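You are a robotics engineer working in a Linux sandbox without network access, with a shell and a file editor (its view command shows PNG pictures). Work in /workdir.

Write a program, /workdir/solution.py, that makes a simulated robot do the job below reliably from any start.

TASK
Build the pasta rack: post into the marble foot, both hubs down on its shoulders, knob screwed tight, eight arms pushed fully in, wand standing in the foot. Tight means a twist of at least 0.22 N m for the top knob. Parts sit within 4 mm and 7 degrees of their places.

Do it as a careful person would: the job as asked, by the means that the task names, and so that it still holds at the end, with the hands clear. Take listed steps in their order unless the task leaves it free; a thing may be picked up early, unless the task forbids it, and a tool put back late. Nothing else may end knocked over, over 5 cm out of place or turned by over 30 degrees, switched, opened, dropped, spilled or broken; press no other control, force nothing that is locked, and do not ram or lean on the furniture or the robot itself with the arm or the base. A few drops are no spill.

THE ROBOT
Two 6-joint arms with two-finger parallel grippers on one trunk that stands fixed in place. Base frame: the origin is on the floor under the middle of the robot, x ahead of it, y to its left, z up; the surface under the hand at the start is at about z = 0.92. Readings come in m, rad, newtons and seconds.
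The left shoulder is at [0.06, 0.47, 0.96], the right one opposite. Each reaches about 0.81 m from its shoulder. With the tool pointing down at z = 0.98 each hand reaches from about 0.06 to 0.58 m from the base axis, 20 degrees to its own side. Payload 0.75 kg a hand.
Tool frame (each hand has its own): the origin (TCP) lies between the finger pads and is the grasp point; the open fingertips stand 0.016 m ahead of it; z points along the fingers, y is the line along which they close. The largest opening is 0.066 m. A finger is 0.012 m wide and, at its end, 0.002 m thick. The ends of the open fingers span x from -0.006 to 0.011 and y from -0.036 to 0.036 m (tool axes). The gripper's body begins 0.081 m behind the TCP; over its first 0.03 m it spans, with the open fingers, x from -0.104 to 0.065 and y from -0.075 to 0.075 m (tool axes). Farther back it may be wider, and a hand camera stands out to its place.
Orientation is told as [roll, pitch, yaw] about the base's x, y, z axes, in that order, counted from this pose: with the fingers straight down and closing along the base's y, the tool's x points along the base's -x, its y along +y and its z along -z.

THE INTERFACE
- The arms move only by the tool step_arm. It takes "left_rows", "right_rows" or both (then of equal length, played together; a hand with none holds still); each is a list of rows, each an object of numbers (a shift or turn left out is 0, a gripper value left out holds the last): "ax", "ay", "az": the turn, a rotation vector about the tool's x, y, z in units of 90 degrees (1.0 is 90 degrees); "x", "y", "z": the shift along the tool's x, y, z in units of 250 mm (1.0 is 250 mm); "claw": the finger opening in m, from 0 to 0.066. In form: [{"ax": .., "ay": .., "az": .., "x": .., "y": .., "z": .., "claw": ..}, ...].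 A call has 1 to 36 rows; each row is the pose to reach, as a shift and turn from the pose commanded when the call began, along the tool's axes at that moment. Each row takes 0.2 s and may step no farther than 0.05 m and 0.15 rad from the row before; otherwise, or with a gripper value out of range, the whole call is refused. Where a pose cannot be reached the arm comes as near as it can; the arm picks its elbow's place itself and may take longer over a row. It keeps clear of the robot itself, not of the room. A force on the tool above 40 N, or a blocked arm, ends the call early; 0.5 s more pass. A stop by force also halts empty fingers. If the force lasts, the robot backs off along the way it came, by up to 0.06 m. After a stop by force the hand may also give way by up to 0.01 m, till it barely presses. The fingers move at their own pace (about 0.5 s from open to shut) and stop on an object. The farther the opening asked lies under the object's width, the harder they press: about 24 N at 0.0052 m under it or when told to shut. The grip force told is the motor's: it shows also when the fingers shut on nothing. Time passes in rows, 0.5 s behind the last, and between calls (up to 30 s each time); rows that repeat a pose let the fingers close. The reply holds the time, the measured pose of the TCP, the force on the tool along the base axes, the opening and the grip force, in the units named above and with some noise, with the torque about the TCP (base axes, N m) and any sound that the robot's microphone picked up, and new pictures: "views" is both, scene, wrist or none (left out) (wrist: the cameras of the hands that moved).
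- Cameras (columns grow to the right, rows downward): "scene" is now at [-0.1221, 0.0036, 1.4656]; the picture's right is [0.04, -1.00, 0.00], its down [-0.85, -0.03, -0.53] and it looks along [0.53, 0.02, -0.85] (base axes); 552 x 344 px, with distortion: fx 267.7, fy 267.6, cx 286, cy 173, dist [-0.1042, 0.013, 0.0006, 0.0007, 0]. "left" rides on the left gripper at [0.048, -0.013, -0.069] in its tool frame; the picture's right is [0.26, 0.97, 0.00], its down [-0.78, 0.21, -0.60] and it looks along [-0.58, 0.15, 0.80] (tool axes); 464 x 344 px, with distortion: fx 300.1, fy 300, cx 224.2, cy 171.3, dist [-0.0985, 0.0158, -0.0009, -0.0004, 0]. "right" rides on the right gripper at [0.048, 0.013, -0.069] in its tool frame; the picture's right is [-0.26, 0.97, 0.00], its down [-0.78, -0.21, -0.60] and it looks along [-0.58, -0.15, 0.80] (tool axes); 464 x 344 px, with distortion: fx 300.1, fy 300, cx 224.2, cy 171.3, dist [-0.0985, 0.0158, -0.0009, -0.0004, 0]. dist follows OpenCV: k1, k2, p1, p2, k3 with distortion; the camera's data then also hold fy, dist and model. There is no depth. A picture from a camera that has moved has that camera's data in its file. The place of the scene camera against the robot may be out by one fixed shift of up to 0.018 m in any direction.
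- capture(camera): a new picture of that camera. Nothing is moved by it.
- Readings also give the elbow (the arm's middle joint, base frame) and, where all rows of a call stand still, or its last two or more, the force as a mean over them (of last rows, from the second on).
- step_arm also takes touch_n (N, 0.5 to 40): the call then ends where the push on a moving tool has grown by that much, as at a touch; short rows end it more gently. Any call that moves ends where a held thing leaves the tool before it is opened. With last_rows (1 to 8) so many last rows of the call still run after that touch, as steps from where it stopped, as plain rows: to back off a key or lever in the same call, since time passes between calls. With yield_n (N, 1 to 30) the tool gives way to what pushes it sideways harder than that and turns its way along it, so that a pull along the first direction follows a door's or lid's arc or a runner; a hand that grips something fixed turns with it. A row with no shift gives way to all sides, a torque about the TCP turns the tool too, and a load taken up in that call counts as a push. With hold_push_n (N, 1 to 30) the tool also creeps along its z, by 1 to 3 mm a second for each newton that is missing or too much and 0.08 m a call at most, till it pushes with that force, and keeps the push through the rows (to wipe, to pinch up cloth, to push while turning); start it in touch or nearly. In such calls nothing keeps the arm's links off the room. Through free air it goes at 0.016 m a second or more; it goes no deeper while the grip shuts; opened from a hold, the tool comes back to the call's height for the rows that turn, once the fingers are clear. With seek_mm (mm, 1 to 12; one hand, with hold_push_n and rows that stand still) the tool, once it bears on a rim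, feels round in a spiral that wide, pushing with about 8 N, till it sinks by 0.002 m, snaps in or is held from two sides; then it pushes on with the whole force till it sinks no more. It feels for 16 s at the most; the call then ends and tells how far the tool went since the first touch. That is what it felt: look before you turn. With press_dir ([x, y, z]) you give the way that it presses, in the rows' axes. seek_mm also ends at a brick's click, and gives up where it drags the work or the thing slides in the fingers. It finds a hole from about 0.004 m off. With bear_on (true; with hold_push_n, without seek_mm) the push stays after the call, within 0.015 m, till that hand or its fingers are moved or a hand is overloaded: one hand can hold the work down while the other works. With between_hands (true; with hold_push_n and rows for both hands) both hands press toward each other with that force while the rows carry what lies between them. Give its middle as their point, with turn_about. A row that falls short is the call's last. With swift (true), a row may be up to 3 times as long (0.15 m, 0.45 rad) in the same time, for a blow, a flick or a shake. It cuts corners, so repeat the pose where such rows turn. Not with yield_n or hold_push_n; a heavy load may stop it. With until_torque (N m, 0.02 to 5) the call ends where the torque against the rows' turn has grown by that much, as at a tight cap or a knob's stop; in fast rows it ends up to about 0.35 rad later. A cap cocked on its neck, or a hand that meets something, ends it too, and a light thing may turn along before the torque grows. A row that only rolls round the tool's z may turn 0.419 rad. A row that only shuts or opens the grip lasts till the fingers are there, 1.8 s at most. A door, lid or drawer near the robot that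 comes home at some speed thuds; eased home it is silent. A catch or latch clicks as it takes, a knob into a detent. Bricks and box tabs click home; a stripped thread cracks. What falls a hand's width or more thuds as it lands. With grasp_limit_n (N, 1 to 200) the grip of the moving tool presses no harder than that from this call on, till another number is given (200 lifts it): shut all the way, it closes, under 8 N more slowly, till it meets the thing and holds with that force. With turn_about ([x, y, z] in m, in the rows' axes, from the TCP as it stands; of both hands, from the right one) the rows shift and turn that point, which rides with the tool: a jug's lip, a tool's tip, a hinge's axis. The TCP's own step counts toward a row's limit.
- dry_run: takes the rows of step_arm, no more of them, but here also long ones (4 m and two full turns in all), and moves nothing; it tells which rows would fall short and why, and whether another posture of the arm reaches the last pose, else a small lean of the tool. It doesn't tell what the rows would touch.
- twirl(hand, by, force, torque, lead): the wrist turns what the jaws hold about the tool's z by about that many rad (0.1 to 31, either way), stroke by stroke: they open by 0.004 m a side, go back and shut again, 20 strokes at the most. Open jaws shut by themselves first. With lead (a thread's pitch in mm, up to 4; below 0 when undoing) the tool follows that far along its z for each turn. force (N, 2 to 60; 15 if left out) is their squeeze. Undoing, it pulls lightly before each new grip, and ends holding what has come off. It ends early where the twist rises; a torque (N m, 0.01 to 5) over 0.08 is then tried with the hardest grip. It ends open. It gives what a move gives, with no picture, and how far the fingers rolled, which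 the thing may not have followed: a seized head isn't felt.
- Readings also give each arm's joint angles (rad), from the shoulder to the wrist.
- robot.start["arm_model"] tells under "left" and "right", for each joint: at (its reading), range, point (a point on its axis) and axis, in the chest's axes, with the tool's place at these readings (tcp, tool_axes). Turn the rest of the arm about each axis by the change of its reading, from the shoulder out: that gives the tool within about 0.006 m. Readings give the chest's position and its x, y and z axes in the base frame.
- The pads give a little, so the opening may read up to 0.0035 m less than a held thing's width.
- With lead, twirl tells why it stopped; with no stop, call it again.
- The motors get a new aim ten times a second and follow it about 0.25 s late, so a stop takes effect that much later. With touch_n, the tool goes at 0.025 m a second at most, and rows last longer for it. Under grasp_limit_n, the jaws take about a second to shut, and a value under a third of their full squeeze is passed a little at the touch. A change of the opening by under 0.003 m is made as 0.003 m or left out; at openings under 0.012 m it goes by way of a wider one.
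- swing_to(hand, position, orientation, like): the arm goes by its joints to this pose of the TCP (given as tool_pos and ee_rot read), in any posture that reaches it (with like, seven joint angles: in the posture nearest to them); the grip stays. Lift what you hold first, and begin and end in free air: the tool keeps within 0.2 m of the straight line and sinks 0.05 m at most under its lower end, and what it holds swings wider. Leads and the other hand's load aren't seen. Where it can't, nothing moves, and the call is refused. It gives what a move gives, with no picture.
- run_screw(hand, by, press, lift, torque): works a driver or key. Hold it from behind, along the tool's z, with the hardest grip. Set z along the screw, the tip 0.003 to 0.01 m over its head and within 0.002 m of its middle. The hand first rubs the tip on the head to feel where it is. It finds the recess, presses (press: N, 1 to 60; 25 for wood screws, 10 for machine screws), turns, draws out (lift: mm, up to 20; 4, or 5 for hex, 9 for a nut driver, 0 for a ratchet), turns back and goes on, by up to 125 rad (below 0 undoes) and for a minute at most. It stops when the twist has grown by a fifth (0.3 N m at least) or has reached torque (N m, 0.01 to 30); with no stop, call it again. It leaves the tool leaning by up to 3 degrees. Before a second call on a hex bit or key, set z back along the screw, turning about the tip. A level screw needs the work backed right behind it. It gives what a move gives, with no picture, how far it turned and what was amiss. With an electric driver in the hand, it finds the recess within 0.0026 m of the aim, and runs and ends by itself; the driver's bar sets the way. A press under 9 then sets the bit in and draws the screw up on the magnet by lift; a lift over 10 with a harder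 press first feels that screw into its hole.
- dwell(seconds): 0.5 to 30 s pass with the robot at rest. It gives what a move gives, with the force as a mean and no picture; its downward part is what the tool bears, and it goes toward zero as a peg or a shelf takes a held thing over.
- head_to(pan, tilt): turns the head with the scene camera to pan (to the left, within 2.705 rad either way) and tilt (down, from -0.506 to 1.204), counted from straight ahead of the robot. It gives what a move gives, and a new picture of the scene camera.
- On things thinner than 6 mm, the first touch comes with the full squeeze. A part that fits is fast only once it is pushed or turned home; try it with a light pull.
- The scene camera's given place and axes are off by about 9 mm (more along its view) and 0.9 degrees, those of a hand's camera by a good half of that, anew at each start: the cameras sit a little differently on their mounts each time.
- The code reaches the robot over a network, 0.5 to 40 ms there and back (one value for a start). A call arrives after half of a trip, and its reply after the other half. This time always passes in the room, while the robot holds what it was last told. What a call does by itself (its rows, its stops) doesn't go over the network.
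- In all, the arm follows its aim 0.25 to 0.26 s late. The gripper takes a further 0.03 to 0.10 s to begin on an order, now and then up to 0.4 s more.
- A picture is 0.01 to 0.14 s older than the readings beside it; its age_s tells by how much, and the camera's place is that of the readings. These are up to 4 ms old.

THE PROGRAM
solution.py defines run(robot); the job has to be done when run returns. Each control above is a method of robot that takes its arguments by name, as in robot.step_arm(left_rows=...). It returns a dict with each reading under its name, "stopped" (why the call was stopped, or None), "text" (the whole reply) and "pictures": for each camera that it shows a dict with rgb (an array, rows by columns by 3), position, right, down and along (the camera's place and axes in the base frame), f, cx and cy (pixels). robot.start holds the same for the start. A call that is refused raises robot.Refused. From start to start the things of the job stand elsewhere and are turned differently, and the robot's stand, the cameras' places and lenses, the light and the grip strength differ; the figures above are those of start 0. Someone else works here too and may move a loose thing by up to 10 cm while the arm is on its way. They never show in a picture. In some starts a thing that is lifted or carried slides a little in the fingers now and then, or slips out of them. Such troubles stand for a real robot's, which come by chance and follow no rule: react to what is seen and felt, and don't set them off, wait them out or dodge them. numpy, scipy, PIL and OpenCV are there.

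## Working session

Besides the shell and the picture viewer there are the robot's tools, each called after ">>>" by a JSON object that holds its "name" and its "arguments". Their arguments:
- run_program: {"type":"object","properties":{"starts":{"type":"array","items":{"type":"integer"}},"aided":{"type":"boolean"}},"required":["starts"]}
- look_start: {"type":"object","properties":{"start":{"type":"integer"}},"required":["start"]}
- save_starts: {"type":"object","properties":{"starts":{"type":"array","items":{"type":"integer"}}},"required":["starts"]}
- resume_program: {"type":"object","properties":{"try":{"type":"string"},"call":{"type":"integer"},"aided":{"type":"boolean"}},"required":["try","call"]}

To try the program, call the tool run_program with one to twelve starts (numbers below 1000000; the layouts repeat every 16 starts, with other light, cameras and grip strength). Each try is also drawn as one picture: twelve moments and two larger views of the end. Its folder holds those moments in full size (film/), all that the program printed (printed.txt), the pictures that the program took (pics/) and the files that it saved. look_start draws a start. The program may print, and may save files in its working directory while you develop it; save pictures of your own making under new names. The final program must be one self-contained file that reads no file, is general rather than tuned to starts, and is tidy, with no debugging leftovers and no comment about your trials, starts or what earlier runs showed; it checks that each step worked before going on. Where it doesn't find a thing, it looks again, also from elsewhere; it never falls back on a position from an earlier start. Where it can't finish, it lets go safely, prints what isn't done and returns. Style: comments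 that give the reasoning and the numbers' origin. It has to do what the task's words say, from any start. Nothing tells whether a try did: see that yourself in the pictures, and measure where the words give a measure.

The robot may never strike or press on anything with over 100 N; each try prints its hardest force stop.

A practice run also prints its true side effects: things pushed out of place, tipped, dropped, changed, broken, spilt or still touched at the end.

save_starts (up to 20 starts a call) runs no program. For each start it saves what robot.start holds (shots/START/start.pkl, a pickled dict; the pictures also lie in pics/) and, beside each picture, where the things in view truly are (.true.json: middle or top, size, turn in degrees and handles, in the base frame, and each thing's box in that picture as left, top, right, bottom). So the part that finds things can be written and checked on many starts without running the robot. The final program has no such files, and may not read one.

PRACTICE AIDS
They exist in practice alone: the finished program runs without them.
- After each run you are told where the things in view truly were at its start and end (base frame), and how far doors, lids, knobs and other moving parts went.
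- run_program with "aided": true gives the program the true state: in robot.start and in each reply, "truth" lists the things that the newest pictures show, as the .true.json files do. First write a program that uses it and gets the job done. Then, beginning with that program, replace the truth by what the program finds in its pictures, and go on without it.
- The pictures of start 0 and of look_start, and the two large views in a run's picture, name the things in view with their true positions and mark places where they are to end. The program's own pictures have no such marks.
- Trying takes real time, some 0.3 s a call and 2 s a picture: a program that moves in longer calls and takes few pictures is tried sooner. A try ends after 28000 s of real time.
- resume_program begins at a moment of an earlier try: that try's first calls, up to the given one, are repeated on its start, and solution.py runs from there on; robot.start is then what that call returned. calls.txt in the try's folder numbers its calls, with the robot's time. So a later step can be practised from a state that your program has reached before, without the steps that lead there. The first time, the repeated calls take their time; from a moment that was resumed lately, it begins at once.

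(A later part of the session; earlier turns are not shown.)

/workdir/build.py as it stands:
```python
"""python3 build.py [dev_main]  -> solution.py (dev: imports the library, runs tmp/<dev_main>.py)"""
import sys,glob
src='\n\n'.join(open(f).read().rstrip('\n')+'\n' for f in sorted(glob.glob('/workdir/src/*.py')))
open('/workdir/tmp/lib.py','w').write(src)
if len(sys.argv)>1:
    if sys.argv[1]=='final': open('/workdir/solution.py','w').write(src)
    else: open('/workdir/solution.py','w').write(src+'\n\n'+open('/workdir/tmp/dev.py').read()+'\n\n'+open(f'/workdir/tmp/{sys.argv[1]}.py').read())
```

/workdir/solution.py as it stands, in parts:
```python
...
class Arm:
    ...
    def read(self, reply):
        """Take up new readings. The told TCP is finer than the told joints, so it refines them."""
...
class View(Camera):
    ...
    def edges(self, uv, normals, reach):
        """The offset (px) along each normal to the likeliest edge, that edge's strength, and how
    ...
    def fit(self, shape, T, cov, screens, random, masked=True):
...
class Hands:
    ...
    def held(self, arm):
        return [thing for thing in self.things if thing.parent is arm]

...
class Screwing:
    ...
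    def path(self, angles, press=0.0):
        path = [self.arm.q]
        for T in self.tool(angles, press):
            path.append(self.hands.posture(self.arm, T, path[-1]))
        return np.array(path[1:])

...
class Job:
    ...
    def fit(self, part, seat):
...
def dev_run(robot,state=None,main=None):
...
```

```bash
cd /workdir && for s in 120 119; do echo == $s; awk '/c inspect/{p=1} p' runs/039_start$s/trace.txt | grep "is_crooked.*True\|straighten\|close_in\|PRINT\|c inspect\|c fit" | cut -c1-190 | head -90; done
```

```text
== 120
1272  2127s  168c inspect 
1276  2136s  171c   is_crooked rod 7 -> True [ 3.   2.9  0.5 -3.   3.1  0. ]
1276  2136s  171c   straighten rod 7
1286  2150s  172c     close_in rod 7 <left w10 g126 s2.7> -> <left w10 g126 s2.7> in rod: at [-0. -5. 55.] along [-0.5  0.9 -0. ] closing z 0.9 off [ 3.   2.9  0.7 -3.2  3.1 -0. ]
1302  2189s  179c   is_crooked rod 6 -> True [ 3.6 -1.6  1.4  1.9  3.5  0. ]
1302  2189s  179c   straighten rod 6
1310  2199s  180c     close_in rod 6 <right w10 g118 s2.6> -> <right w10 g118 s2.6> in rod: at [-0. -4. 59.] along [-0.3  0.7 -0.6] closing z 0.9 off [ 3.6 -1.6  1.3  1.9  3.5  0. ]
1334  2249s  189c   is_crooked rod 2 -> True [ 3.7  2.2  1.1 -2.4  3.5  0. ]
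1334  2249s  189c   straighten rod 2
1345  2264s  191c     close_in rod 2 <left w10 g127 s2.7> -> <left w10 g127 s2.7> in rod: at [ 2.  4. 55.] along [-0.4 -0.9  0. ] closing z 0.9 off [ 3.7  2.3  1.1 -2.4  3.5 -0. ]
1358  2287s  194c   is_crooked rod 1 -> True [ 1.9 -2.4  1.1  2.4  2.2 -0. ]
1358  2287s  194c   straighten rod 1
1368  2300s  196c     close_in rod 1 <left w10 g120 s2.5> -> <left w10 g120 s2.5> in rod: at [-5.  3. 58.] along [ 0.6 -0.6 -0.5] closing z -0.7 off [ 2.1 -2.4  0.7  2.5  2.3  0. ]
1382  2323s  200c   is_crooked rod 3 -> True [ 3.   2.   1.5 -1.9  3.3  0. ]
1382  2323s  200c   straighten rod 3
1395  2338s  202c     close_in rod 3 <left w10 g118 s2.6> -> <left w10 g118 s2.6> in rod: at [-9.  1. 56.] along [ 0.8  0.1 -0.6] closing z 0.1 off [ 3.   2.   1.5 -1.9  3.2  0. ]
1405  2357s  205c   is_crooked rod 5 -> True [ 2.9  2.8  1.1 -2.8  3.3 -0. ]
1405  2357s  205c   straighten rod 5
1416  2373s  207c     close_in rod 5 <left w10 g124 s2.7> -> <left w10 g124 s2.7> in rod: at [-8. -4. 56.] along [ 0.6  0.8 -0.2] closing z 0.8 off [ 3.1  2.9  0.9 -2.9  3.4  0. ]
1429  2399s  211c   is_crooked rod 7 -> True [ 3.   0.5  1.8 -0.3  3.1  0. ]
1429  2399s  211c   straighten rod 7
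1437  2409s  213c     close_in rod 7 <right w10 g124 s2.7> -> <right w10 g124 s2.7> in rod: at [ 0.  5. 55.] along [-0.5 -0.9 -0.2] closing z -0.9 off [ 2.9  0.5  1.9 -0.3  3.1  0. ]
1452  2438s  217c   is_crooked rod 8 -> True [ 3.6  1.7  1.1 -1.7  3.5  0. ]
1452  2438s  217c   straighten rod 8
1462  2452s  219c     close_in rod 8 <right w10 g116 s2.5> -> <right w10 g116 s2.5> in rod: at [-6.  2. 59.] along [ 0.6 -0.2 -0.8] closing z -0.4 off [ 3.5  1.8  1.2 -1.8  3.5  0. ]
1477  2485s  223c   is_crooked rod 6 -> True [ 2.9 -1.8  1.3  2.   3.   0. ]
1477  2485s  223c   straighten rod 6
1486  2496s  224c     close_in rod 6 <right w10 g118 s2.5> -> <right w10 g118 s2.5> in rod: at [-4. -3. 58.] along [ 0.4  0.7 -0.6] closing z 0.9 off [ 2.9 -1.8  1.3  2.   3.   0. ]
1502  2531s  230c   is_crooked rod 4 -> True [ 3.4  0.9  1.9 -1.   3.4  0. ]
1502  2531s  230c   straighten rod 4
1522  2554s  232c     close_in rod 4 <right w10 g127 s2.7> -> <right w10 g127 s2.7> in rod: at [-5. -4. 55.] along [ 0.4  0.9 -0. ] closing z -0.9 off [ 3.5  1.1  1.8 -1.3  3.4  0. ]
1541  2594s  238c   is_crooked rod 1 -> True [ 2.8 -0.7  1.9  0.2  3.1  0. ]
1541  2594s  238c   straighten rod 1
1551  2607s  239c     close_in rod 1 <left w10 g120 s2.6> -> <left w10 g120 s2.6> in rod: at [-6.  2. 57.] along [ 0.7 -0.5 -0.5] closing z -0.6 off [ 2.8 -0.7  1.9  0.2  3.1  0. ]
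1565  2642s  244c   is_crooked rod 5 -> True [ 3.  -3.1  0.7  3.1  3.2  0. ]
1565  2642s  244c   straighten rod 5
1578  2660s  246c     close_in rod 5 <right w10 g126 s2.7> -> <right w10 g126 s2.7> in rod: at [-6.  4. 56.] along [ 0.6 -0.8  0. ] closing z -0.8 off [ 3.6 -2.9  0.5  2.9  3.7  0. ]
1614  2744s  263c   is_crooked rod 1 -> True [ 3.  -0.1  1.8 -0.2  3.3  0. ]
1614  2744s  263c   straighten rod 1
1627  2759s  264c     close_in rod 1 <left w10 g120 s2.5> -> <left w10 g120 s2.5> in rod: at [-6.  3. 57.] along [ 0.7 -0.5 -0.5] closing z -0.6 off [ 2.7  0.3  1.8 -0.5  2.9  0. ]
1642  2788s  270c   is_crooked rod 5 -> True [ 2.9  1.1  1.7 -1.4  3.1  0. ]
1642  2788s  270c   straighten rod 5
1649  2798s  272c     close_in rod 5 <left w10 g124 s2.7> -> <left w10 g124 s2.7> in rod: at [-5. -5. 56.] along [ 0.4  0.9 -0.2] closing z 0.9 off [ 2.9  1.3  1.5 -1.5  3.   0. ]
1690  2900s  292c   is_crooked rod 1 -> True [ 3.4 -0.3  1.9  0.2  3.5 -0. ]
1690  2900s  292c   straighten rod 1
1702  2920s  293c     close_in rod 1 <left w10 g127 s2.6> -> <left w10 g127 s2.6> in rod: at [-4.  4. 53.] along [ 0.4 -0.9 -0. ] closing z 0.9 off [ 3.5 -0.3  1.8  0.2  3.5  0. ]
1730  2980s  305c   is_crooked rod 8 -> True [ 3.3  1.   1.6 -1.3  3.5 -0. ]
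1730  2980s  305c   straighten rod 8
1750  3008s  307c     close_in rod 8 <right w10 g125 s2.6> -> <right w10 g125 s2.6> in rod: at [-5. -5. 56.] along [ 0.6  0.8 -0.2] closing z -0.8 off [ 3.6  0.9  1.5 -1.2  3.6  0. ]
1777  3067s  319c   is_crooked rod 1 -> True [ 3.3  1.3  2.  -1.5  3.4  0. ]
1777  3067s  319c   straighten rod 1
1789  3081s  320c     close_in rod 1 <left w10 g127 s2.8> -> <left w10 g127 s2.8> in rod: at [ 0.  4. 57.] along [ 0.4 -0.9  0. ] closing z 0.9 off [ 3.3  1.4  2.  -1.6  3.4  0. ]
1818  3150s  333c   is_crooked rod 8 -> True [ 3.4 -1.4  1.4  1.5  3.6 -0. ]
1818  3150s  333c   straighten rod 8
1833  3167s  335c     close_in rod 8 <right w10 g123 s2.6> -> <right w10 g123 s2.6> in rod: at [-5. -2. 56.] along [ 0.8  0.5 -0.3] closing z -0.5 off [ 3.6 -1.4  1.5  1.5  3.7 -0. ]
1863  3229s  346c   is_crooked rod 1 -> True [ 3.3  1.8  1.6 -1.8  3.1  0. ]
1863  3229s  346c   straighten rod 1
1873  3243s  348c     close_in rod 1 <left w10 g126 s2.7> -> <left w10 g126 s2.7> in rod: at [-10.   3.  55.] along [ 0.7 -0.7 -0. ] closing z -0.7 off [ 3.3  1.8  1.6 -1.8  3.1  0. ]
1926  3371s  376c   is_crooked rod 1 -> True [ 3.1  1.2  1.5 -1.1  3.1  0. ]
1934  3387s  380c   PRINT The rod 1 is in its hole, but could not be set quite straight.
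1938  3399s  380c PRINT calls 1938 pictures 368 sim 3399s cpu 380s wall 4848s
== 119
1141  2009s  167c inspect 
1155  2049s  176c   is_crooked rod 6 -> True [ 3.3 -1.4  1.8  1.6  3.3 -0. ]
1155  2049s  176c   straighten rod 6
1163  2062s  178c     close_in rod 6 <right w10 g127 s2.7> -> <right w10 g127 s2.7> in rod: at [-1. -6. 55.] along [-0.4  0.9 -0. ] closing z -0.9 off [ 3.3 -1.4  1.6  1.6  3.3 -0. ]
1182  2106s  185c   is_crooked rod 2 -> True [ 3.  -2.6  0.4  2.5  3.1 -0. ]
1182  2106s  185c   straighten rod 2
1190  2117s  187c     close_in rod 2 <left w10 g122 s2.6> -> <left w10 g122 s2.6> in rod: at [-3.  5. 57.] along [-0.  -0.9 -0.3] closing z -1.0 off [ 3.  -2.6  0.6  2.5  3.1 -0. ]
1205  2150s  192c   is_crooked rod 1 -> True [ 3.5  2.2  1.  -2.4  3.5 -0. ]
1205  2150s  192c   straighten rod 1
1210  2161s  194c   straighten !! the rod 1 is not where it was
1210  2161s  194c inspect !! the rod 1 is not where it was
1210  2161s  194c PRINT Setback: the rod 1 is not where it was.
1212  2164s  194c inspect 
1229  2210s  204c   is_crooked rod 6 -> True [ 3.4 -2.   0.7  1.9  3.7  0. ]
1229  2210s  204c   straighten rod 6
1234  2225s  206c   straighten !! the rod 6 is not where it was
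1234  2225s  206c inspect !! the rod 6 is not where it was
1234  2225s  206c PRINT Setback: the rod 6 is not where it was.
1236  2227s  206c inspect 
1248  2258s  213c   is_crooked rod 6 -> True [ 3.4 -2.6  0.7  2.3  3.6 -0. ]
1248  2258s  213c   straighten rod 6
1257  2279s  215c     close_in rod 6 <right w10 g126 s3.2> -> <right w10 g126 s3.2> in rod: at [ 0. -4. 55.] along [-0.6  0.8  0. ] closing z 0.8 off [ 3.6 -2.5  0.6  2.2  3.8 -0. ]
1274  2321s  223c   is_crooked rod 2 -> True [ 3.3  1.6  0.9 -1.6  3.1  0. ]
1274  2321s  223c   straighten rod 2
1284  2346s  225c     close_in rod 2 <left w10 g123 s3.0> -> <left w10 g123 s3.0> in rod: at [-2.  5. 56.] along [-0.  -0.9 -0.3] closing z 1.0 off [ 3.1  1.8  0.8 -1.6  3.1  0. ]
1296  2368s  229c   is_crooked rod 1 -> True [ 3.5  2.4 -2.3 -2.6  3.6  0. ]
1296  2368s  229c   straighten rod 1
1305  2383s  231c     close_in rod 1 <left w10 g118 s3.4> -> <left w10 g118 s3.4> in rod: at [-6.  2. 58.] along [ 0.5 -0.5 -0.6] closing z -0.7 off [ 3.5  2.5 -2.  -2.6  3.6 -0. ]
1353  2488s  256c   is_crooked rod 2 -> True [ 3.5  3.   2.2 -3.2  3.5  0. ]
1353  2488s  256c   straighten rod 2
1360  2499s  258c     close_in rod 2 <left w10 g123 s3.1> -> <left w10 g123 s3.1> in rod: at [-1.  5. 56.] along [-0.2 -0.9 -0.3] closing z 1.0 off [ 3.6  3.1  2.3 -3.3  3.5  0. ]
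1390  2584s  273c   is_crooked rod 7 -> True [ 3.4  1.2  1.7 -1.4  3.3 -0. ]
1390  2584s  273c   straighten rod 7
1399  2607s  275c     close_in rod 7 <left w10 g123 s3.2> -> <left w10 g123 s3.2> in rod: at [-2. -5. 56.] along [-0.1  0.9 -0.3] closing z -1.0 off [ 3.3  1.   1.5 -1.2  3.2 -0. ]
1423  2661s  285c   is_crooked rod 4 -> True [ 3.2 -2.7  1.3  2.8  3.1  0. ]
1423  2661s  285c   straighten rod 4
1434  2680s  286c     close_in rod 4 <right w10 g126 s3.3> -> <right w10 g126 s3.3> in rod: at [-4. -4. 55.] along [0.6 0.8 0. ] closing z 0.8 off [ 3.2 -2.8  0.9  2.8  3.1 -0. ]
1449  2711s  290c   is_crooked rod 2 -> True [ 3.   4.1  1.5 -4.1  3.1  0. ]
1449  2711s  290c   straighten rod 2
1457  2731s  292c     close_in rod 2 <left w10 g124 s3.3> -> <left w10 g124 s3.3> in rod: at [-1.  5. 56.] along [-0.5 -0.9 -0.2] closing z -0.9 off [ 3.1  3.7  1.9 -3.7  3.2  0. ]
1475  2766s  298c inspect !! the rod 1 has come out a little
1475  2766s  298c PRINT Setback: the rod 1 has come out a little.
1477  2770s  298c fit rod 1 @dark hub:54
1498  2806s  304c       close_in rod 1 <left w10 g37 s2.9> -> <left w10 g37 s2.9> in rod: at [-3.  4. 20.] along [ 0.4 -0.9 -0.3] closing z 0.9 off [ 3.7 -0.1  3.7  0.1  3.7 -0. ]
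1529  2873s  312c inspect 
1541  2904s  318c   is_crooked rod 8 -> True [ 2.8 -2.5 -0.4  2.7  3.   0. ]
1541  2904s  318c   straighten rod 8
1545  2914s  320c   straighten !! the rod 8 is not where it was
1545  2914s  320c inspect !! the rod 8 is not where it was
1545  2914s  320c PRINT Setback: the rod 8 is not where it was.
1547  2916s  320c inspect 
1553  2932s  324c   is_crooked rod 7 -> True [ 3.6  0.2  1.9 -0.3  3.7  0. ]
1553  2932s  324c   straighten rod 7
1561  2954s  326c     close_in rod 7 <right w10 g128 s3.6> -> <right w10 g128 s3.6> in rod: at [ 1.  5. 54.] along [-0.5 -0.9  0.2] closing z -0.9 off [ 3.6  0.2  2.  -0.3  3.7  0. ]
1570  2974s  328c   is_crooked rod 8 -> True [ 3.7 -3.4  0.7  3.3  3.7  0. ]
1570  2974s  328c   straighten rod 8
1579  2985s  330c     close_in rod 8 <right w10 g149 s4.2> -> <right w10 g149 s4.2> in rod: at [-6.  8. 60.] along [ 0.3 -0.8 -0.5] closing z 0.9 off [ 3.7 -3.4  1.1  3.4  3.6  0. ]
1593  3015s  333c   is_crooked rod 6 -> True [ 3.1  1.7  2.3 -1.6  3.3  0. ]
1593  3015s  333c   straighten rod 6
1605  3043s  335c     close_in rod 6 <right w10 g128 s3.9> -> <right w10 g128 s3.9> in rod: at [ 1. -4. 54.] along [-0.6  0.8  0.2] closing z 0.8 off [ 3.1  1.7  2.1 -1.6  3.3  0. ]
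1620  3078s  340c   is_crooked rod 4 -> True [ 3.5 -1.4  2.   1.8  3.5  0. ]
1620  3078s  340c   straighten rod 4
1637  3106s  343c     close_in rod 4 <right w10 g124 s3.9> -> <right w10 g124 s3.9> in rod: at [-12.  -4.  55.] along [ 0.6  0.8 -0.2] closing z 0.8 off [ 3.8 -1.8  1.6  2.   3.7  0. ]
1651  3131s  347c   is_crooked rod 2 -> True [ 4.   1.3  2.2 -1.2  4.   0. ]
1651  3131s  347c   straighten rod 2
1665  3170s  353c     close_in rod 2 <right w10 g158 s3.6> -> <right w10 g158 s3.6> in rod: at [ 3. -8. 51.] along [-0.5  0.8  0.3] closing z 0.9 off [ 4.1  1.2  2.2 -1.1  4.   0. ]
1675  3188s  355c   is_crooked rod 1 -> True [ 2.8 -2.8 -0.3  3.1  3.1 -0. ]
1675  3188s  355c   straighten rod 1
1684  3204s  357c     close_in rod 1 <left w10 g116 s3.6> -> <left w10 g116 s3.6> in rod: at [-4.  4. 59.] along [ 0.3 -0.6 -0.8] closing z -0.9 off [ 3.  -2.9  0.5  3.2  3.2 -0. ]
1711  3266s  368c   is_crooked rod 7 -> True [ 2.7  2.4  1.3 -2.4  2.6  0. ]
1711  3266s  368c   straighten rod 7
1723  3294s  371c     close_in rod 7 <right w10 g128 s3.7> -> <right w10 g128 s3.7> in rod: at [-1.  5. 54.] along [-0.4 -0.9  0.2] closing z -0.9 off [ 2.8  2.6  1.9 -2.6  2.7  0. ]
1738  3323s  375c   is_crooked rod 8 -> True [ 3.8  1.8  0.8 -2.1  4.1  0. ]
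1738  3323s  375c   straighten rod 8
1746  3340s  377c     close_in rod 8 <right w10 g114 s3.9> -> <right w10 g114 s3.9> in rod: at [-4.  2. 59.] along [ 0.2 -0.4 -0.9] closing z -0.9 off [ 3.8  1.8  1.  -2.1  4.1  0. ]
1764  3370s  382c   is_crooked rod 4 -> True [ 3.4 -2.5  1.2  2.7  3.3  0. ]
1764  3370s  382c   straighten rod 4
1772  3380s  384c     close_in rod 4 <right w10 g69 s3.7> -> <right w10 g69 s3.7> in rod: at [-7. -3. 31.] along [ 0.6  0.8 -0.2] closing z -0.8 off [ 3.4 -2.5  1.3  2.7  3.3  0. ]
1786  3413s  389c inspect !! the rod 2 has come out a little
1786  3413s  389c PRINT Setback: the rod 2 has come out a little.
1788  3416s  389c fit rod 2 @pale hub:11
1808  3460s  395c       close_in rod 2 <left w10 g6 s1.5> -> <left w10 g6 s1.5> in rod: at [ 0.  8. 49.] along [-0.  -0.9 -0.3] closing z 1.0 off [ 3.9  0.7  3.5 -0.6  3.8  0. ]
1831  3515s  402c inspect 
1853  3574s  414c   is_crooked rod 4 -> True [ 3.  -2.4  1.4  2.5  3.   0. ]
1853  3574s  414c   straighten rod 4
1863  3586s  416c     close_in rod 4 <right w10 g10 s3.5> -> <right w10 g10 s3.5> in rod: at [-6. -3.  7.] along [ 0.6  0.7 -0.3] closing z 0.8 off [ 3.  -2.5  1.4  2.6  3.   0. ]
1883  3629s  423c inspect !! the rod 1 has come out a little
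1883  3629s  423c PRINT Setback: the rod 1 has come out a little.
1885  3632s  424c fit rod 1 @dark hub:54
1902  3656s  429c       close_in rod 1 <left w10 g32 s3.0> -> <left w10 g32 s3.0> in rod: at [-2.  3. 22.] along [ 0.3 -0.7 -0.7] closing z -0.9 off [ 3.6 -0.8  2.9  0.7  3.6  0. ]
```

```bash
cd /workdir && grep -n "ERR\|stroke \[" runs/039_start111/trace.txt | cut -c1-330 | sed -n '1,9p;48,70p'; for s in 114 120 98 118; do echo; grep "ERR" runs/039_start$s/trace.txt | cut -c18-330 | sed -n '1,4p;22,25p'; done
```

```text
229: 348   598s   58c     ERR rehearse up [-2.8, -2.9, -2.2, -2.5, -2.3, -2.6, -2.0, -2.4, -2.4, -2.5, -3.0, 1.7, -4.2, 1.4, 0.6, 0.9, 1.3, 1.2, -0.1, -0.3, -0.6] side [0.4, 0.2, 0.3, 0.6, 1.1, 1.5, 1.2, 1.2, 1.2, 1.3, 1.4, 2.4, 3.2, 3.0, 2.8, 1.8, 1.8, 2.4, 1.4, 1.9, 1.5]
231: 360   617s   58c     ERR stroke up [13.9, 13.8, 13.4, 13.5, 13.6, 13.5] side [5.8, 6.2, 5.4, 4.6, 5.5, 5.4]
233: 372   636s   58c     ERR stroke up [1.8, 1.6, 1.8, 1.7, 1.5, 1.4] side [1.0, 0.4, 0.9, 0.6, 0.5, 0.8]
235: 384   654s   58c     ERR stroke up [0.0, 0.0, -0.3, -0.1, -0.4, -0.6] side [0.4, 0.2, 0.1, 0.4, 0.2, 0.8]
237: 393   670s   58c     ERR stroke up [-1.0, -1.1, -1.3, -1.1, -1.2, -1.4] side [0.5, 0.6, 0.6, 0.7, 0.8, 0.6]
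239: 402   686s   58c     ERR stroke up [-0.4, -0.4, -0.4, -0.4, -0.7, -0.8] side [0.3, 0.7, 0.7, 0.8, 0.2, 0.3]
241: 411   702s   58c     ERR stroke up [-0.2, 0.0, -0.2, -0.3, -0.4, -0.6] side [0.3, 0.4, 0.7, 0.5, 0.8, 0.2]
243: 420   718s   58c     ERR stroke up [-0.2, -0.8, -0.6, -0.7, -0.9, -1.0] side [0.5, 0.2, 0.4, 0.7, 0.3, 0.1]
245: 429   734s   58c     ERR stroke up [0.7, 0.5, 0.6, 0.4, 0.3, 0.1] side [0.2, 0.1, 0.4, 0.2, 0.5, 0.5]

     ERR rehearse up [0.1, -0.8, -3.4, -3.1, -3.9, -3.7, -3.2, -3.7, -3.9, -3.6, -3.3, -3.3, -4.0, -3.4, -3.5, -4.3, -4.3, -3.4, -3.6, -3.6, -2.9, -2.7, -3.2, -2.6] side [1.4, 0.7, 1.3, 1.5, 1.6, 0.7, 0.3, 0.9, 0.4, 1.5, 1.2, 0.9, 0.7, 1.6, 0.6, 1.4, 1.8, 1.6, 1.7, 2.1, 1.2, 1.5, 1.9, 2.2]
     ERR stroke up [-2.3, -4.5, -4.7, -4.7, -4.6, -4.3] side [1.5, 1.8, 0.8, 1.3, 0.9, 1.2]
     ERR stroke up [-1.4, -1.3, -1.4, -1.6, -1.5, -1.1] side [1.7, 0.7, 0.9, 0.9, 0.3, 0.2]
     ERR stroke up [-1.6, -2.3, -2.2, -2.5, -2.2, -2.0] side [1.7, 0.6, 0.5, 0.8, 0.9, 0.4]
     ERR stroke up [-1.0, -1.1, -1.4, -1.4, -1.5, -1.3] side [1.1, 0.5, 1.0, 0.3, 0.9, 0.9]
     ERR stroke up [-1.8, -2.0, -2.0, -2.4, -2.5, -2.0] side [0.8, 0.9, 0.8, 0.3, 0.2, 0.5]
     ERR stroke up [-0.4, -0.8, -0.9, -0.9, -1.0] side [0.2, 0.2, 0.5, 0.2, 0.5]
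     ERR stroke up [-0.7, -0.8] side [0.5, 0.9]

     ERR rehearse up [0.8, 0.7, 1.6, 1.7, 1.6, 1.5, 2.2, 1.3, 0.6, 1.0, -0.1, 1.0, -0.7, -1.1, -0.8, -1.2, -1.0, -1.7, -0.3, -0.2, -0.8, -0.8] side [0.3, 0.9, 0.5, 0.4, 0.7, 0.1, 0.4, 1.6, 0.3, 1.4, 0.8, 0.9, 1.4, 1.0, 0.5, 1.0, 0.4, 0.6, 0.9, 1.2, 0.9, 1.0]
     ERR stroke up [0.4, 0.3, 0.2, -0.1, 0.0, 0.1] side [2.4, 0.9, 1.6, 0.6, 1.6, 1.1]
     ERR stroke up [0.3, 0.2, -0.1, -0.1, -0.3, -0.2] side [1.5, 2.2, 0.6, 0.8, 1.0, 1.8]
     ERR stroke up [0.1, 0.1, -0.1, -0.4, -0.3, -0.5] side [1.8, 1.4, 1.2, 0.9, 2.1, 1.2]
     ERR stroke up [4.2, 4.2, 3.9, 3.9, 3.8, 3.6] side [4.1, 2.8, 1.6, 2.3, 3.6, 2.9]
     ERR stroke up [-2.5, -2.5, -2.6, -2.7, -2.8, -2.9] side [0.9, 0.6, 1.8, 0.4, 1.3, 1.1]
     ERR stroke up [-1.4, -1.5, -1.7, -1.7, -1.9, -1.9] side [0.9, 1.0, 1.2, 0.8, 0.8, 0.9]
     ERR stroke up [-0.1, -0.0, -0.3, -0.4, -0.6, -0.4] side [1.5, 1.6, 0.9, 0.6, 0.7, 2.5]

     ERR rehearse up [1.4, -1.1, -1.4, -0.9, -1.0, -1.1, -1.1, -1.5, -1.0, -0.5, -1.1, -0.6, -1.3, -1.5, -1.6, -1.0, -1.9, -2.4, -2.3, -2.9, -2.4, -2.0, -2.2] side [0.8, 0.7, 1.1, 1.5, 1.2, 1.3, 1.7, 2.5, 2.6, 2.5, 2.1, 2.0, 2.2, 1.2, 1.1, 1.6, 2.5, 2.4, 1.7, 2.6, 2.6, 3.0, 3.9]
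     ERR stroke up [-2.3, -2.9, -3.0, -3.1, -3.0, -3.3, -3.1] side [0.4, 0.6, 0.7, 1.4, 1.6, 1.2, 0.9]
     ERR stroke up [-1.4, -2.0, -2.0, -2.2, -2.0, -2.3, -2.3] side [0.5, 0.0, 0.2, 0.5, 0.5, 0.8, 0.6]
     ERR stroke up [-0.5, -0.8, -0.9, -1.1, -1.2, -1.2, -1.3] side [0.8, 1.0, 0.2, 1.8, 1.4, 0.9, 0.4]
     ERR stroke up [-3.1, -3.4, -3.7, -3.9, -4.0, -4.0, -4.0] side [2.2, 1.1, 0.5, 0.9, 0.9, 1.2, 1.1]
     ERR stroke up [-2.3, -2.7, -2.7, -3.1, -2.9, -3.1, -3.1] side [0.5, 1.0, 0.4, 1.1, 1.3, 2.0, 1.6]
     ERR stroke up [-1.4, -1.9, -1.7, -2.1, -2.2, -2.4, -2.0] side [0.2, 0.3, 1.2, 1.5, 0.7, 0.9, 0.2]
     ERR stroke up [0.0, -0.5, -0.7, -0.9, -1.1, -1.1, -1.0] side [1.4, 0.8, 2.0, 1.0, 0.5, 1.4, 1.3]

     ERR rehearse up [0.6, 0.9, 0.9, 1.0, 1.5, 1.4, 1.8, 1.5, 1.2, -2.0, -1.9, -2.3, -1.9, -3.1, -2.9, -2.9, -3.4, -2.9, -3.3] side [0.4, 0.8, 0.8, 0.6, 0.5, 0.1, 0.3, 0.1, 0.5, 0.7, 0.8, 1.2, 1.3, 1.4, 1.6, 1.7, 1.8, 2.2, 2.2]
     ERR stroke up [-0.2, -0.2, -0.2, -0.3, -0.4] side [1.2, 0.5, 0.8, 0.4, 1.2]
     ERR stroke up [0.8, 1.0, 1.0, 0.8, 0.6] side [0.8, 1.8, 0.7, 0.1, 1.3]
     ERR stroke up [0.4, 0.2, 0.1, 0.1, 0.1] side [0.6, 1.8, 0.8, 0.7, 1.5]
     ERR stroke up [1.8, 1.7, 1.6, 1.6, 1.6] side [1.8, 2.1, 0.8, 1.2, 1.9]
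     ERR stroke up [-5.4, -5.3, -5.4, -5.5, -5.6] side [1.6, 1.1, 1.4, 0.8, 1.0]
     ERR stroke up [1.2, 0.9, 0.8, 0.7, 0.7] side [1.6, 1.7, 0.6, 0.6, 1.7]
     ERR stroke up [1.9, 1.8, 1.6, 1.6, 1.5] side [2.0, 2.0, 1.1, 1.4, 1.8]
```

```bash
cd /workdir && sed -n 222,233p runs/039_start111/trace.txt | cut -c1-150; sed -n 316,375p runs/039_start111/calls.txt | awk '{printf "%s:%s ",$1,$2}'; echo; grep "stroke" runs/039_start111/trace.txt | grep -v ERR | cut -c1-100 | tail -8; sed -n 112,150p src/b_shapes.py | grep -n -A8 "def knob_shape"; ls runs/039_start111/state*
```

```text
 318   560s   57c       look right [knob post] 3 -> [knob post] 
 318   560s   57c            fingers:0.89/66/0 knob:0.64/63/1 knob*3:0.65/63/1 post:0.91/17/1 | knob off [-4  0  0] | post off [-5  0  1]
 318   560s   57c     watch right knob post [ 0.4  -0.    1.27] 0.7m -> [post knob] 1.27
 318   560s   57c   sits knob -> True [-0.1  0.1 -0.5 -0.   0.2 -0. ]
 318   560s   57c   tighten 
 321   572s   57c     look right [knob] 9 -> [knob] 
 321   572s   57c          fingers:0.81/66/2 knob:0.75/40/1 | knob off [-4  0  0]
 348   598s   58c     ERR rehearse up [-2.8, -2.9, -2.2, -2.5, -2.3, -2.6, -2.0, -2.4, -2.4, -2.5, -3.0, 1.7, -4.2, 1.4, 0.6, 0.9, 1.3, 1.2, -0.1, -0.
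 360   617s   58c     stroke .. .. -> [80.0m None] n22 right
 360   617s   58c     ERR stroke up [13.9, 13.8, 13.4, 13.5, 13.6, 13.5] side [5.8, 6.2, 5.4, 4.6, 5.5, 5.4]
 372   636s   58c     stroke .. .. -> [80.0m None] n22 right
 372   636s   58c     ERR stroke up [1.8, 1.6, 1.8, 1.7, 1.5, 1.4] side [1.0, 0.4, 0.9, 0.6, 0.5, 0.8]
316:557.3 317:559.8 318:559.9 319:566.6 320:571.8 321:571.8 322:573.5 323:574.4 324:575.2 325:576.0 326:576.8 327:577.5 328:578.2 329:579.0 330:579.7 331:580.5 332:581.3 333:582.0 334:582.8 335:583.5 336:584.2 337:585.0 338:585.7 339:586.5 340:587.2 341:587.9 342:588.7 343:589.4 344:590.1 345:595.3 346:596.2 347:597.1 348:598.1 349:599.6 350:601.3 351:602.7 352:604.2 353:605.7 354:607.0 355:607.7 356:609.1 357:614.2 358:615.1 359:616.1 360:617.0 361:618.6 362:619.9 363:621.2 364:622.8 365:624.1 366:625.5 367:626.2 368:627.5 369:632.7 370:633.6 371:634.5 372:635.5 373:637.0 374:638.4 375:639.8 
 580   989s   60c     stroke .. .. -> [80.0m None] n22 right
 591  1007s   60c     stroke .. .. -> [40.0m None] n22 right
 600  1023s   60c     stroke .. .. -> [50.0m None] n22 right
 609  1039s   60c     stroke .. .. -> [0.20 None] n22 right
 614  1047s   60c     stroke .. .. -> [0.19 0.56] n22 right
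 619  1055s   60c     stroke .. .. -> [0.14 0.56] n22 right
 624  1063s   60c     stroke .. .. -> [0.19 0.56] n22 right
 629  1072s   60c     stroke .. .. -> [0.32 0.56] n22 right
31:def knob_shape():
32-    shape = Shape(30).drum(12, 0, 6).drum(9, 6, 18).drum(17, 18, KNOB_TOP)
33-    return shape.lathe([(11.9, 0), (11.9, 2.7), (9, 8.3), (9.1, 15), (15.8, 21.1), (17, 31.9), (12, 38.4)], 3, 24)
34-
35-
36-def rest_shape():
37-    """The rods lie along its x axis, across two rails."""
38-    shape = Shape().box((-50, -155, 0), (50, 155, 4))
39-    for way in (1, -1):
runs/039_start111/state_0043.pkl
runs/039_start111/state_0094.pkl
runs/039_start111/state_0184.pkl
runs/039_start111/state_0272.pkl
runs/039_start111/state_0636.pkl
runs/039_start111/state_0712.pkl
runs/039_start111/state_0795.pkl
runs/039_start111/state_0858.pkl
runs/039_start111/state_0911.pkl
runs/039_start111/state_0957.pkl
runs/039_start111/state_1015.pkl
runs/039_start111/state_1071.pkl
runs/039_start111/state_1119.pkl
runs/039_start111/state_1167.pkl
```

```bash
cd /workdir && cat > tmp/k5a.py <<'E'
def log_joints(R,J):
    M=J.hands.motion; op,of=M.play,M.follow; cur={}
    def follow(arm,path,*a,**k):
        cur['goal']=np.array(path[-1]); cur['by']=[sys._getframe(i).f_code.co_name for i in(1,2,3)]
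        try: return of(arm,path,*a,**k)
        finally: cur.clear()
    def play(arm,aims,**k):
        rec=dict(arm=arm.name,q0=arm.q.copy(),aim0=arm.aim.copy(),aims=np.array(aims),edges=M.edges[arm].copy(),ways=M.ways[arm].copy(),goal=cur.get('goal'),by=cur.get('by',[sys._getframe(1).f_code.co_name]),t0=R.clock,held=[t.name for t in J.hands.held(arm)],claw=arm.claw)
        try: op(arm,aims,**k)
        finally:
            rec.update(n=R.n,q=arm.q.copy(),t=R.clock,force=arm.force,moment=arm.moment,width=arm.width)
            with open('joints.pkl','ab') as f: pickle.dump(rec,f)
    M.play,M.follow=play,follow
E
cat tmp/k5a.py > tmp/k5.py; cat >> tmp/k5.py <<'E'
class Enough(Exception): pass
def main(R,J):
    log_joints(R,J); K=J.kit; os_=Screwing.stroke; count=[0]
    def stroke(s,*a):
        count[0]+=1
        if count[0]>6: raise Enough()
        return os_(s,*a)
    Screwing.stroke=stroke
    try: J.fit(K.knob,K.seats[K.knob])
    except Enough: pass
def run(robot):
    dev_run(robot,'/workdir/runs/039_start111/state_0272.pkl',main)
E
python3 build.py k5 && python3 -c "import ast;ast.parse(open('solution.py').read())"
```

```text
(no output)
```

>>> {"name": "resume_program", "arguments": {"try": "039_start111", "call": 272, "aided": true}}

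```text
start 111: the program ran to its end; ended at 708 s after 142 calls; force stops 0; side effects: none; picture: runs/040_start111/film.png
truly, at the start (base frame, m): marble foot middle [0.406, -0.002, 0.937], turned -101.0 degrees; rack post middle [0.34, 0.273, 0.933], turned 92.0 degrees; pale hub middle [0.488, 0.448, 0.935], turned -124.0 degrees; dark hub middle [0.419, 0.209, 0.935], turned 146.0 degrees; rack arm middle [0.436, -0.193, 0.941], turned -5.0 degrees; rack arm middle [0.433, -0.226, 0.941], turned -5.0 degrees; rack arm middle [0.431, -0.259, 0.941], turned -5.0 degrees; rack arm middle [0.428, -0.292, 0.941], turned -5.0 degrees; rack arm middle [0.425, -0.325, 0.941], turned -5.0 degrees; rack arm middle [0.422, -0.358, 0.941], turned -5.0 degrees; rack arm middle [0.42, -0.391, 0.941], turned -5.0 degrees; rack arm middle [0.417, -0.423, 0.941], turned -5.0 degrees; red wand middle [0.407, -0.456, 0.941], turned -95.0 degrees; top knob middle [0.284, 0.3, 0.939], turned 5.0 degrees; notched rest middle [0.425, -0.326, 0.93], turned -95.0 degrees; water jug middle [0.62, -0.32, 1.0], turned -90.0 degrees
truly, at the end (base frame, m): marble foot middle [0.406, -0.002, 0.937], turned -101.0 degrees; rack post middle [0.406, -0.002, 1.091], turned 77.0 degrees; pale hub middle [0.406, -0.002, 1.162], turned 167.0 degrees; dark hub middle [0.406, -0.002, 1.227], turned -58.0 degrees; rack arm middle [0.436, -0.193, 0.941], turned -5.0 degrees; rack arm middle [0.433, -0.226, 0.941], turned -5.0 degrees; rack arm middle [0.431, -0.259, 0.941], turned -5.0 degrees; rack arm middle [0.428, -0.292, 0.941], turned -5.0 degrees; rack arm middle [0.425, -0.325, 0.941], turned -5.0 degrees; rack arm middle [0.422, -0.358, 0.941], turned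 -5.0 degrees; rack arm middle [0.42, -0.391, 0.941], turned -5.0 degrees; rack arm middle [0.417, -0.423, 0.941], turned -5.0 degrees; red wand middle [0.407, -0.456, 0.941], turned -95.0 degrees; top knob middle [0.406, -0.002, 1.266], turned 174.0 degrees; strawberry middle [0.58, -0.03, 0.949], turned -178.0 degrees; pasta dough middle [0.6, 0.05, 0.952], turned -90.0 degrees
truly, parts that move: kitchen scale tare button slides from 0 (shut) to 2 (open) mm: -0 at the start, -0 to -0 on the way, -0 at the end
calls 414 pictures 11 sim 708s cpu 10s wall 774s
```

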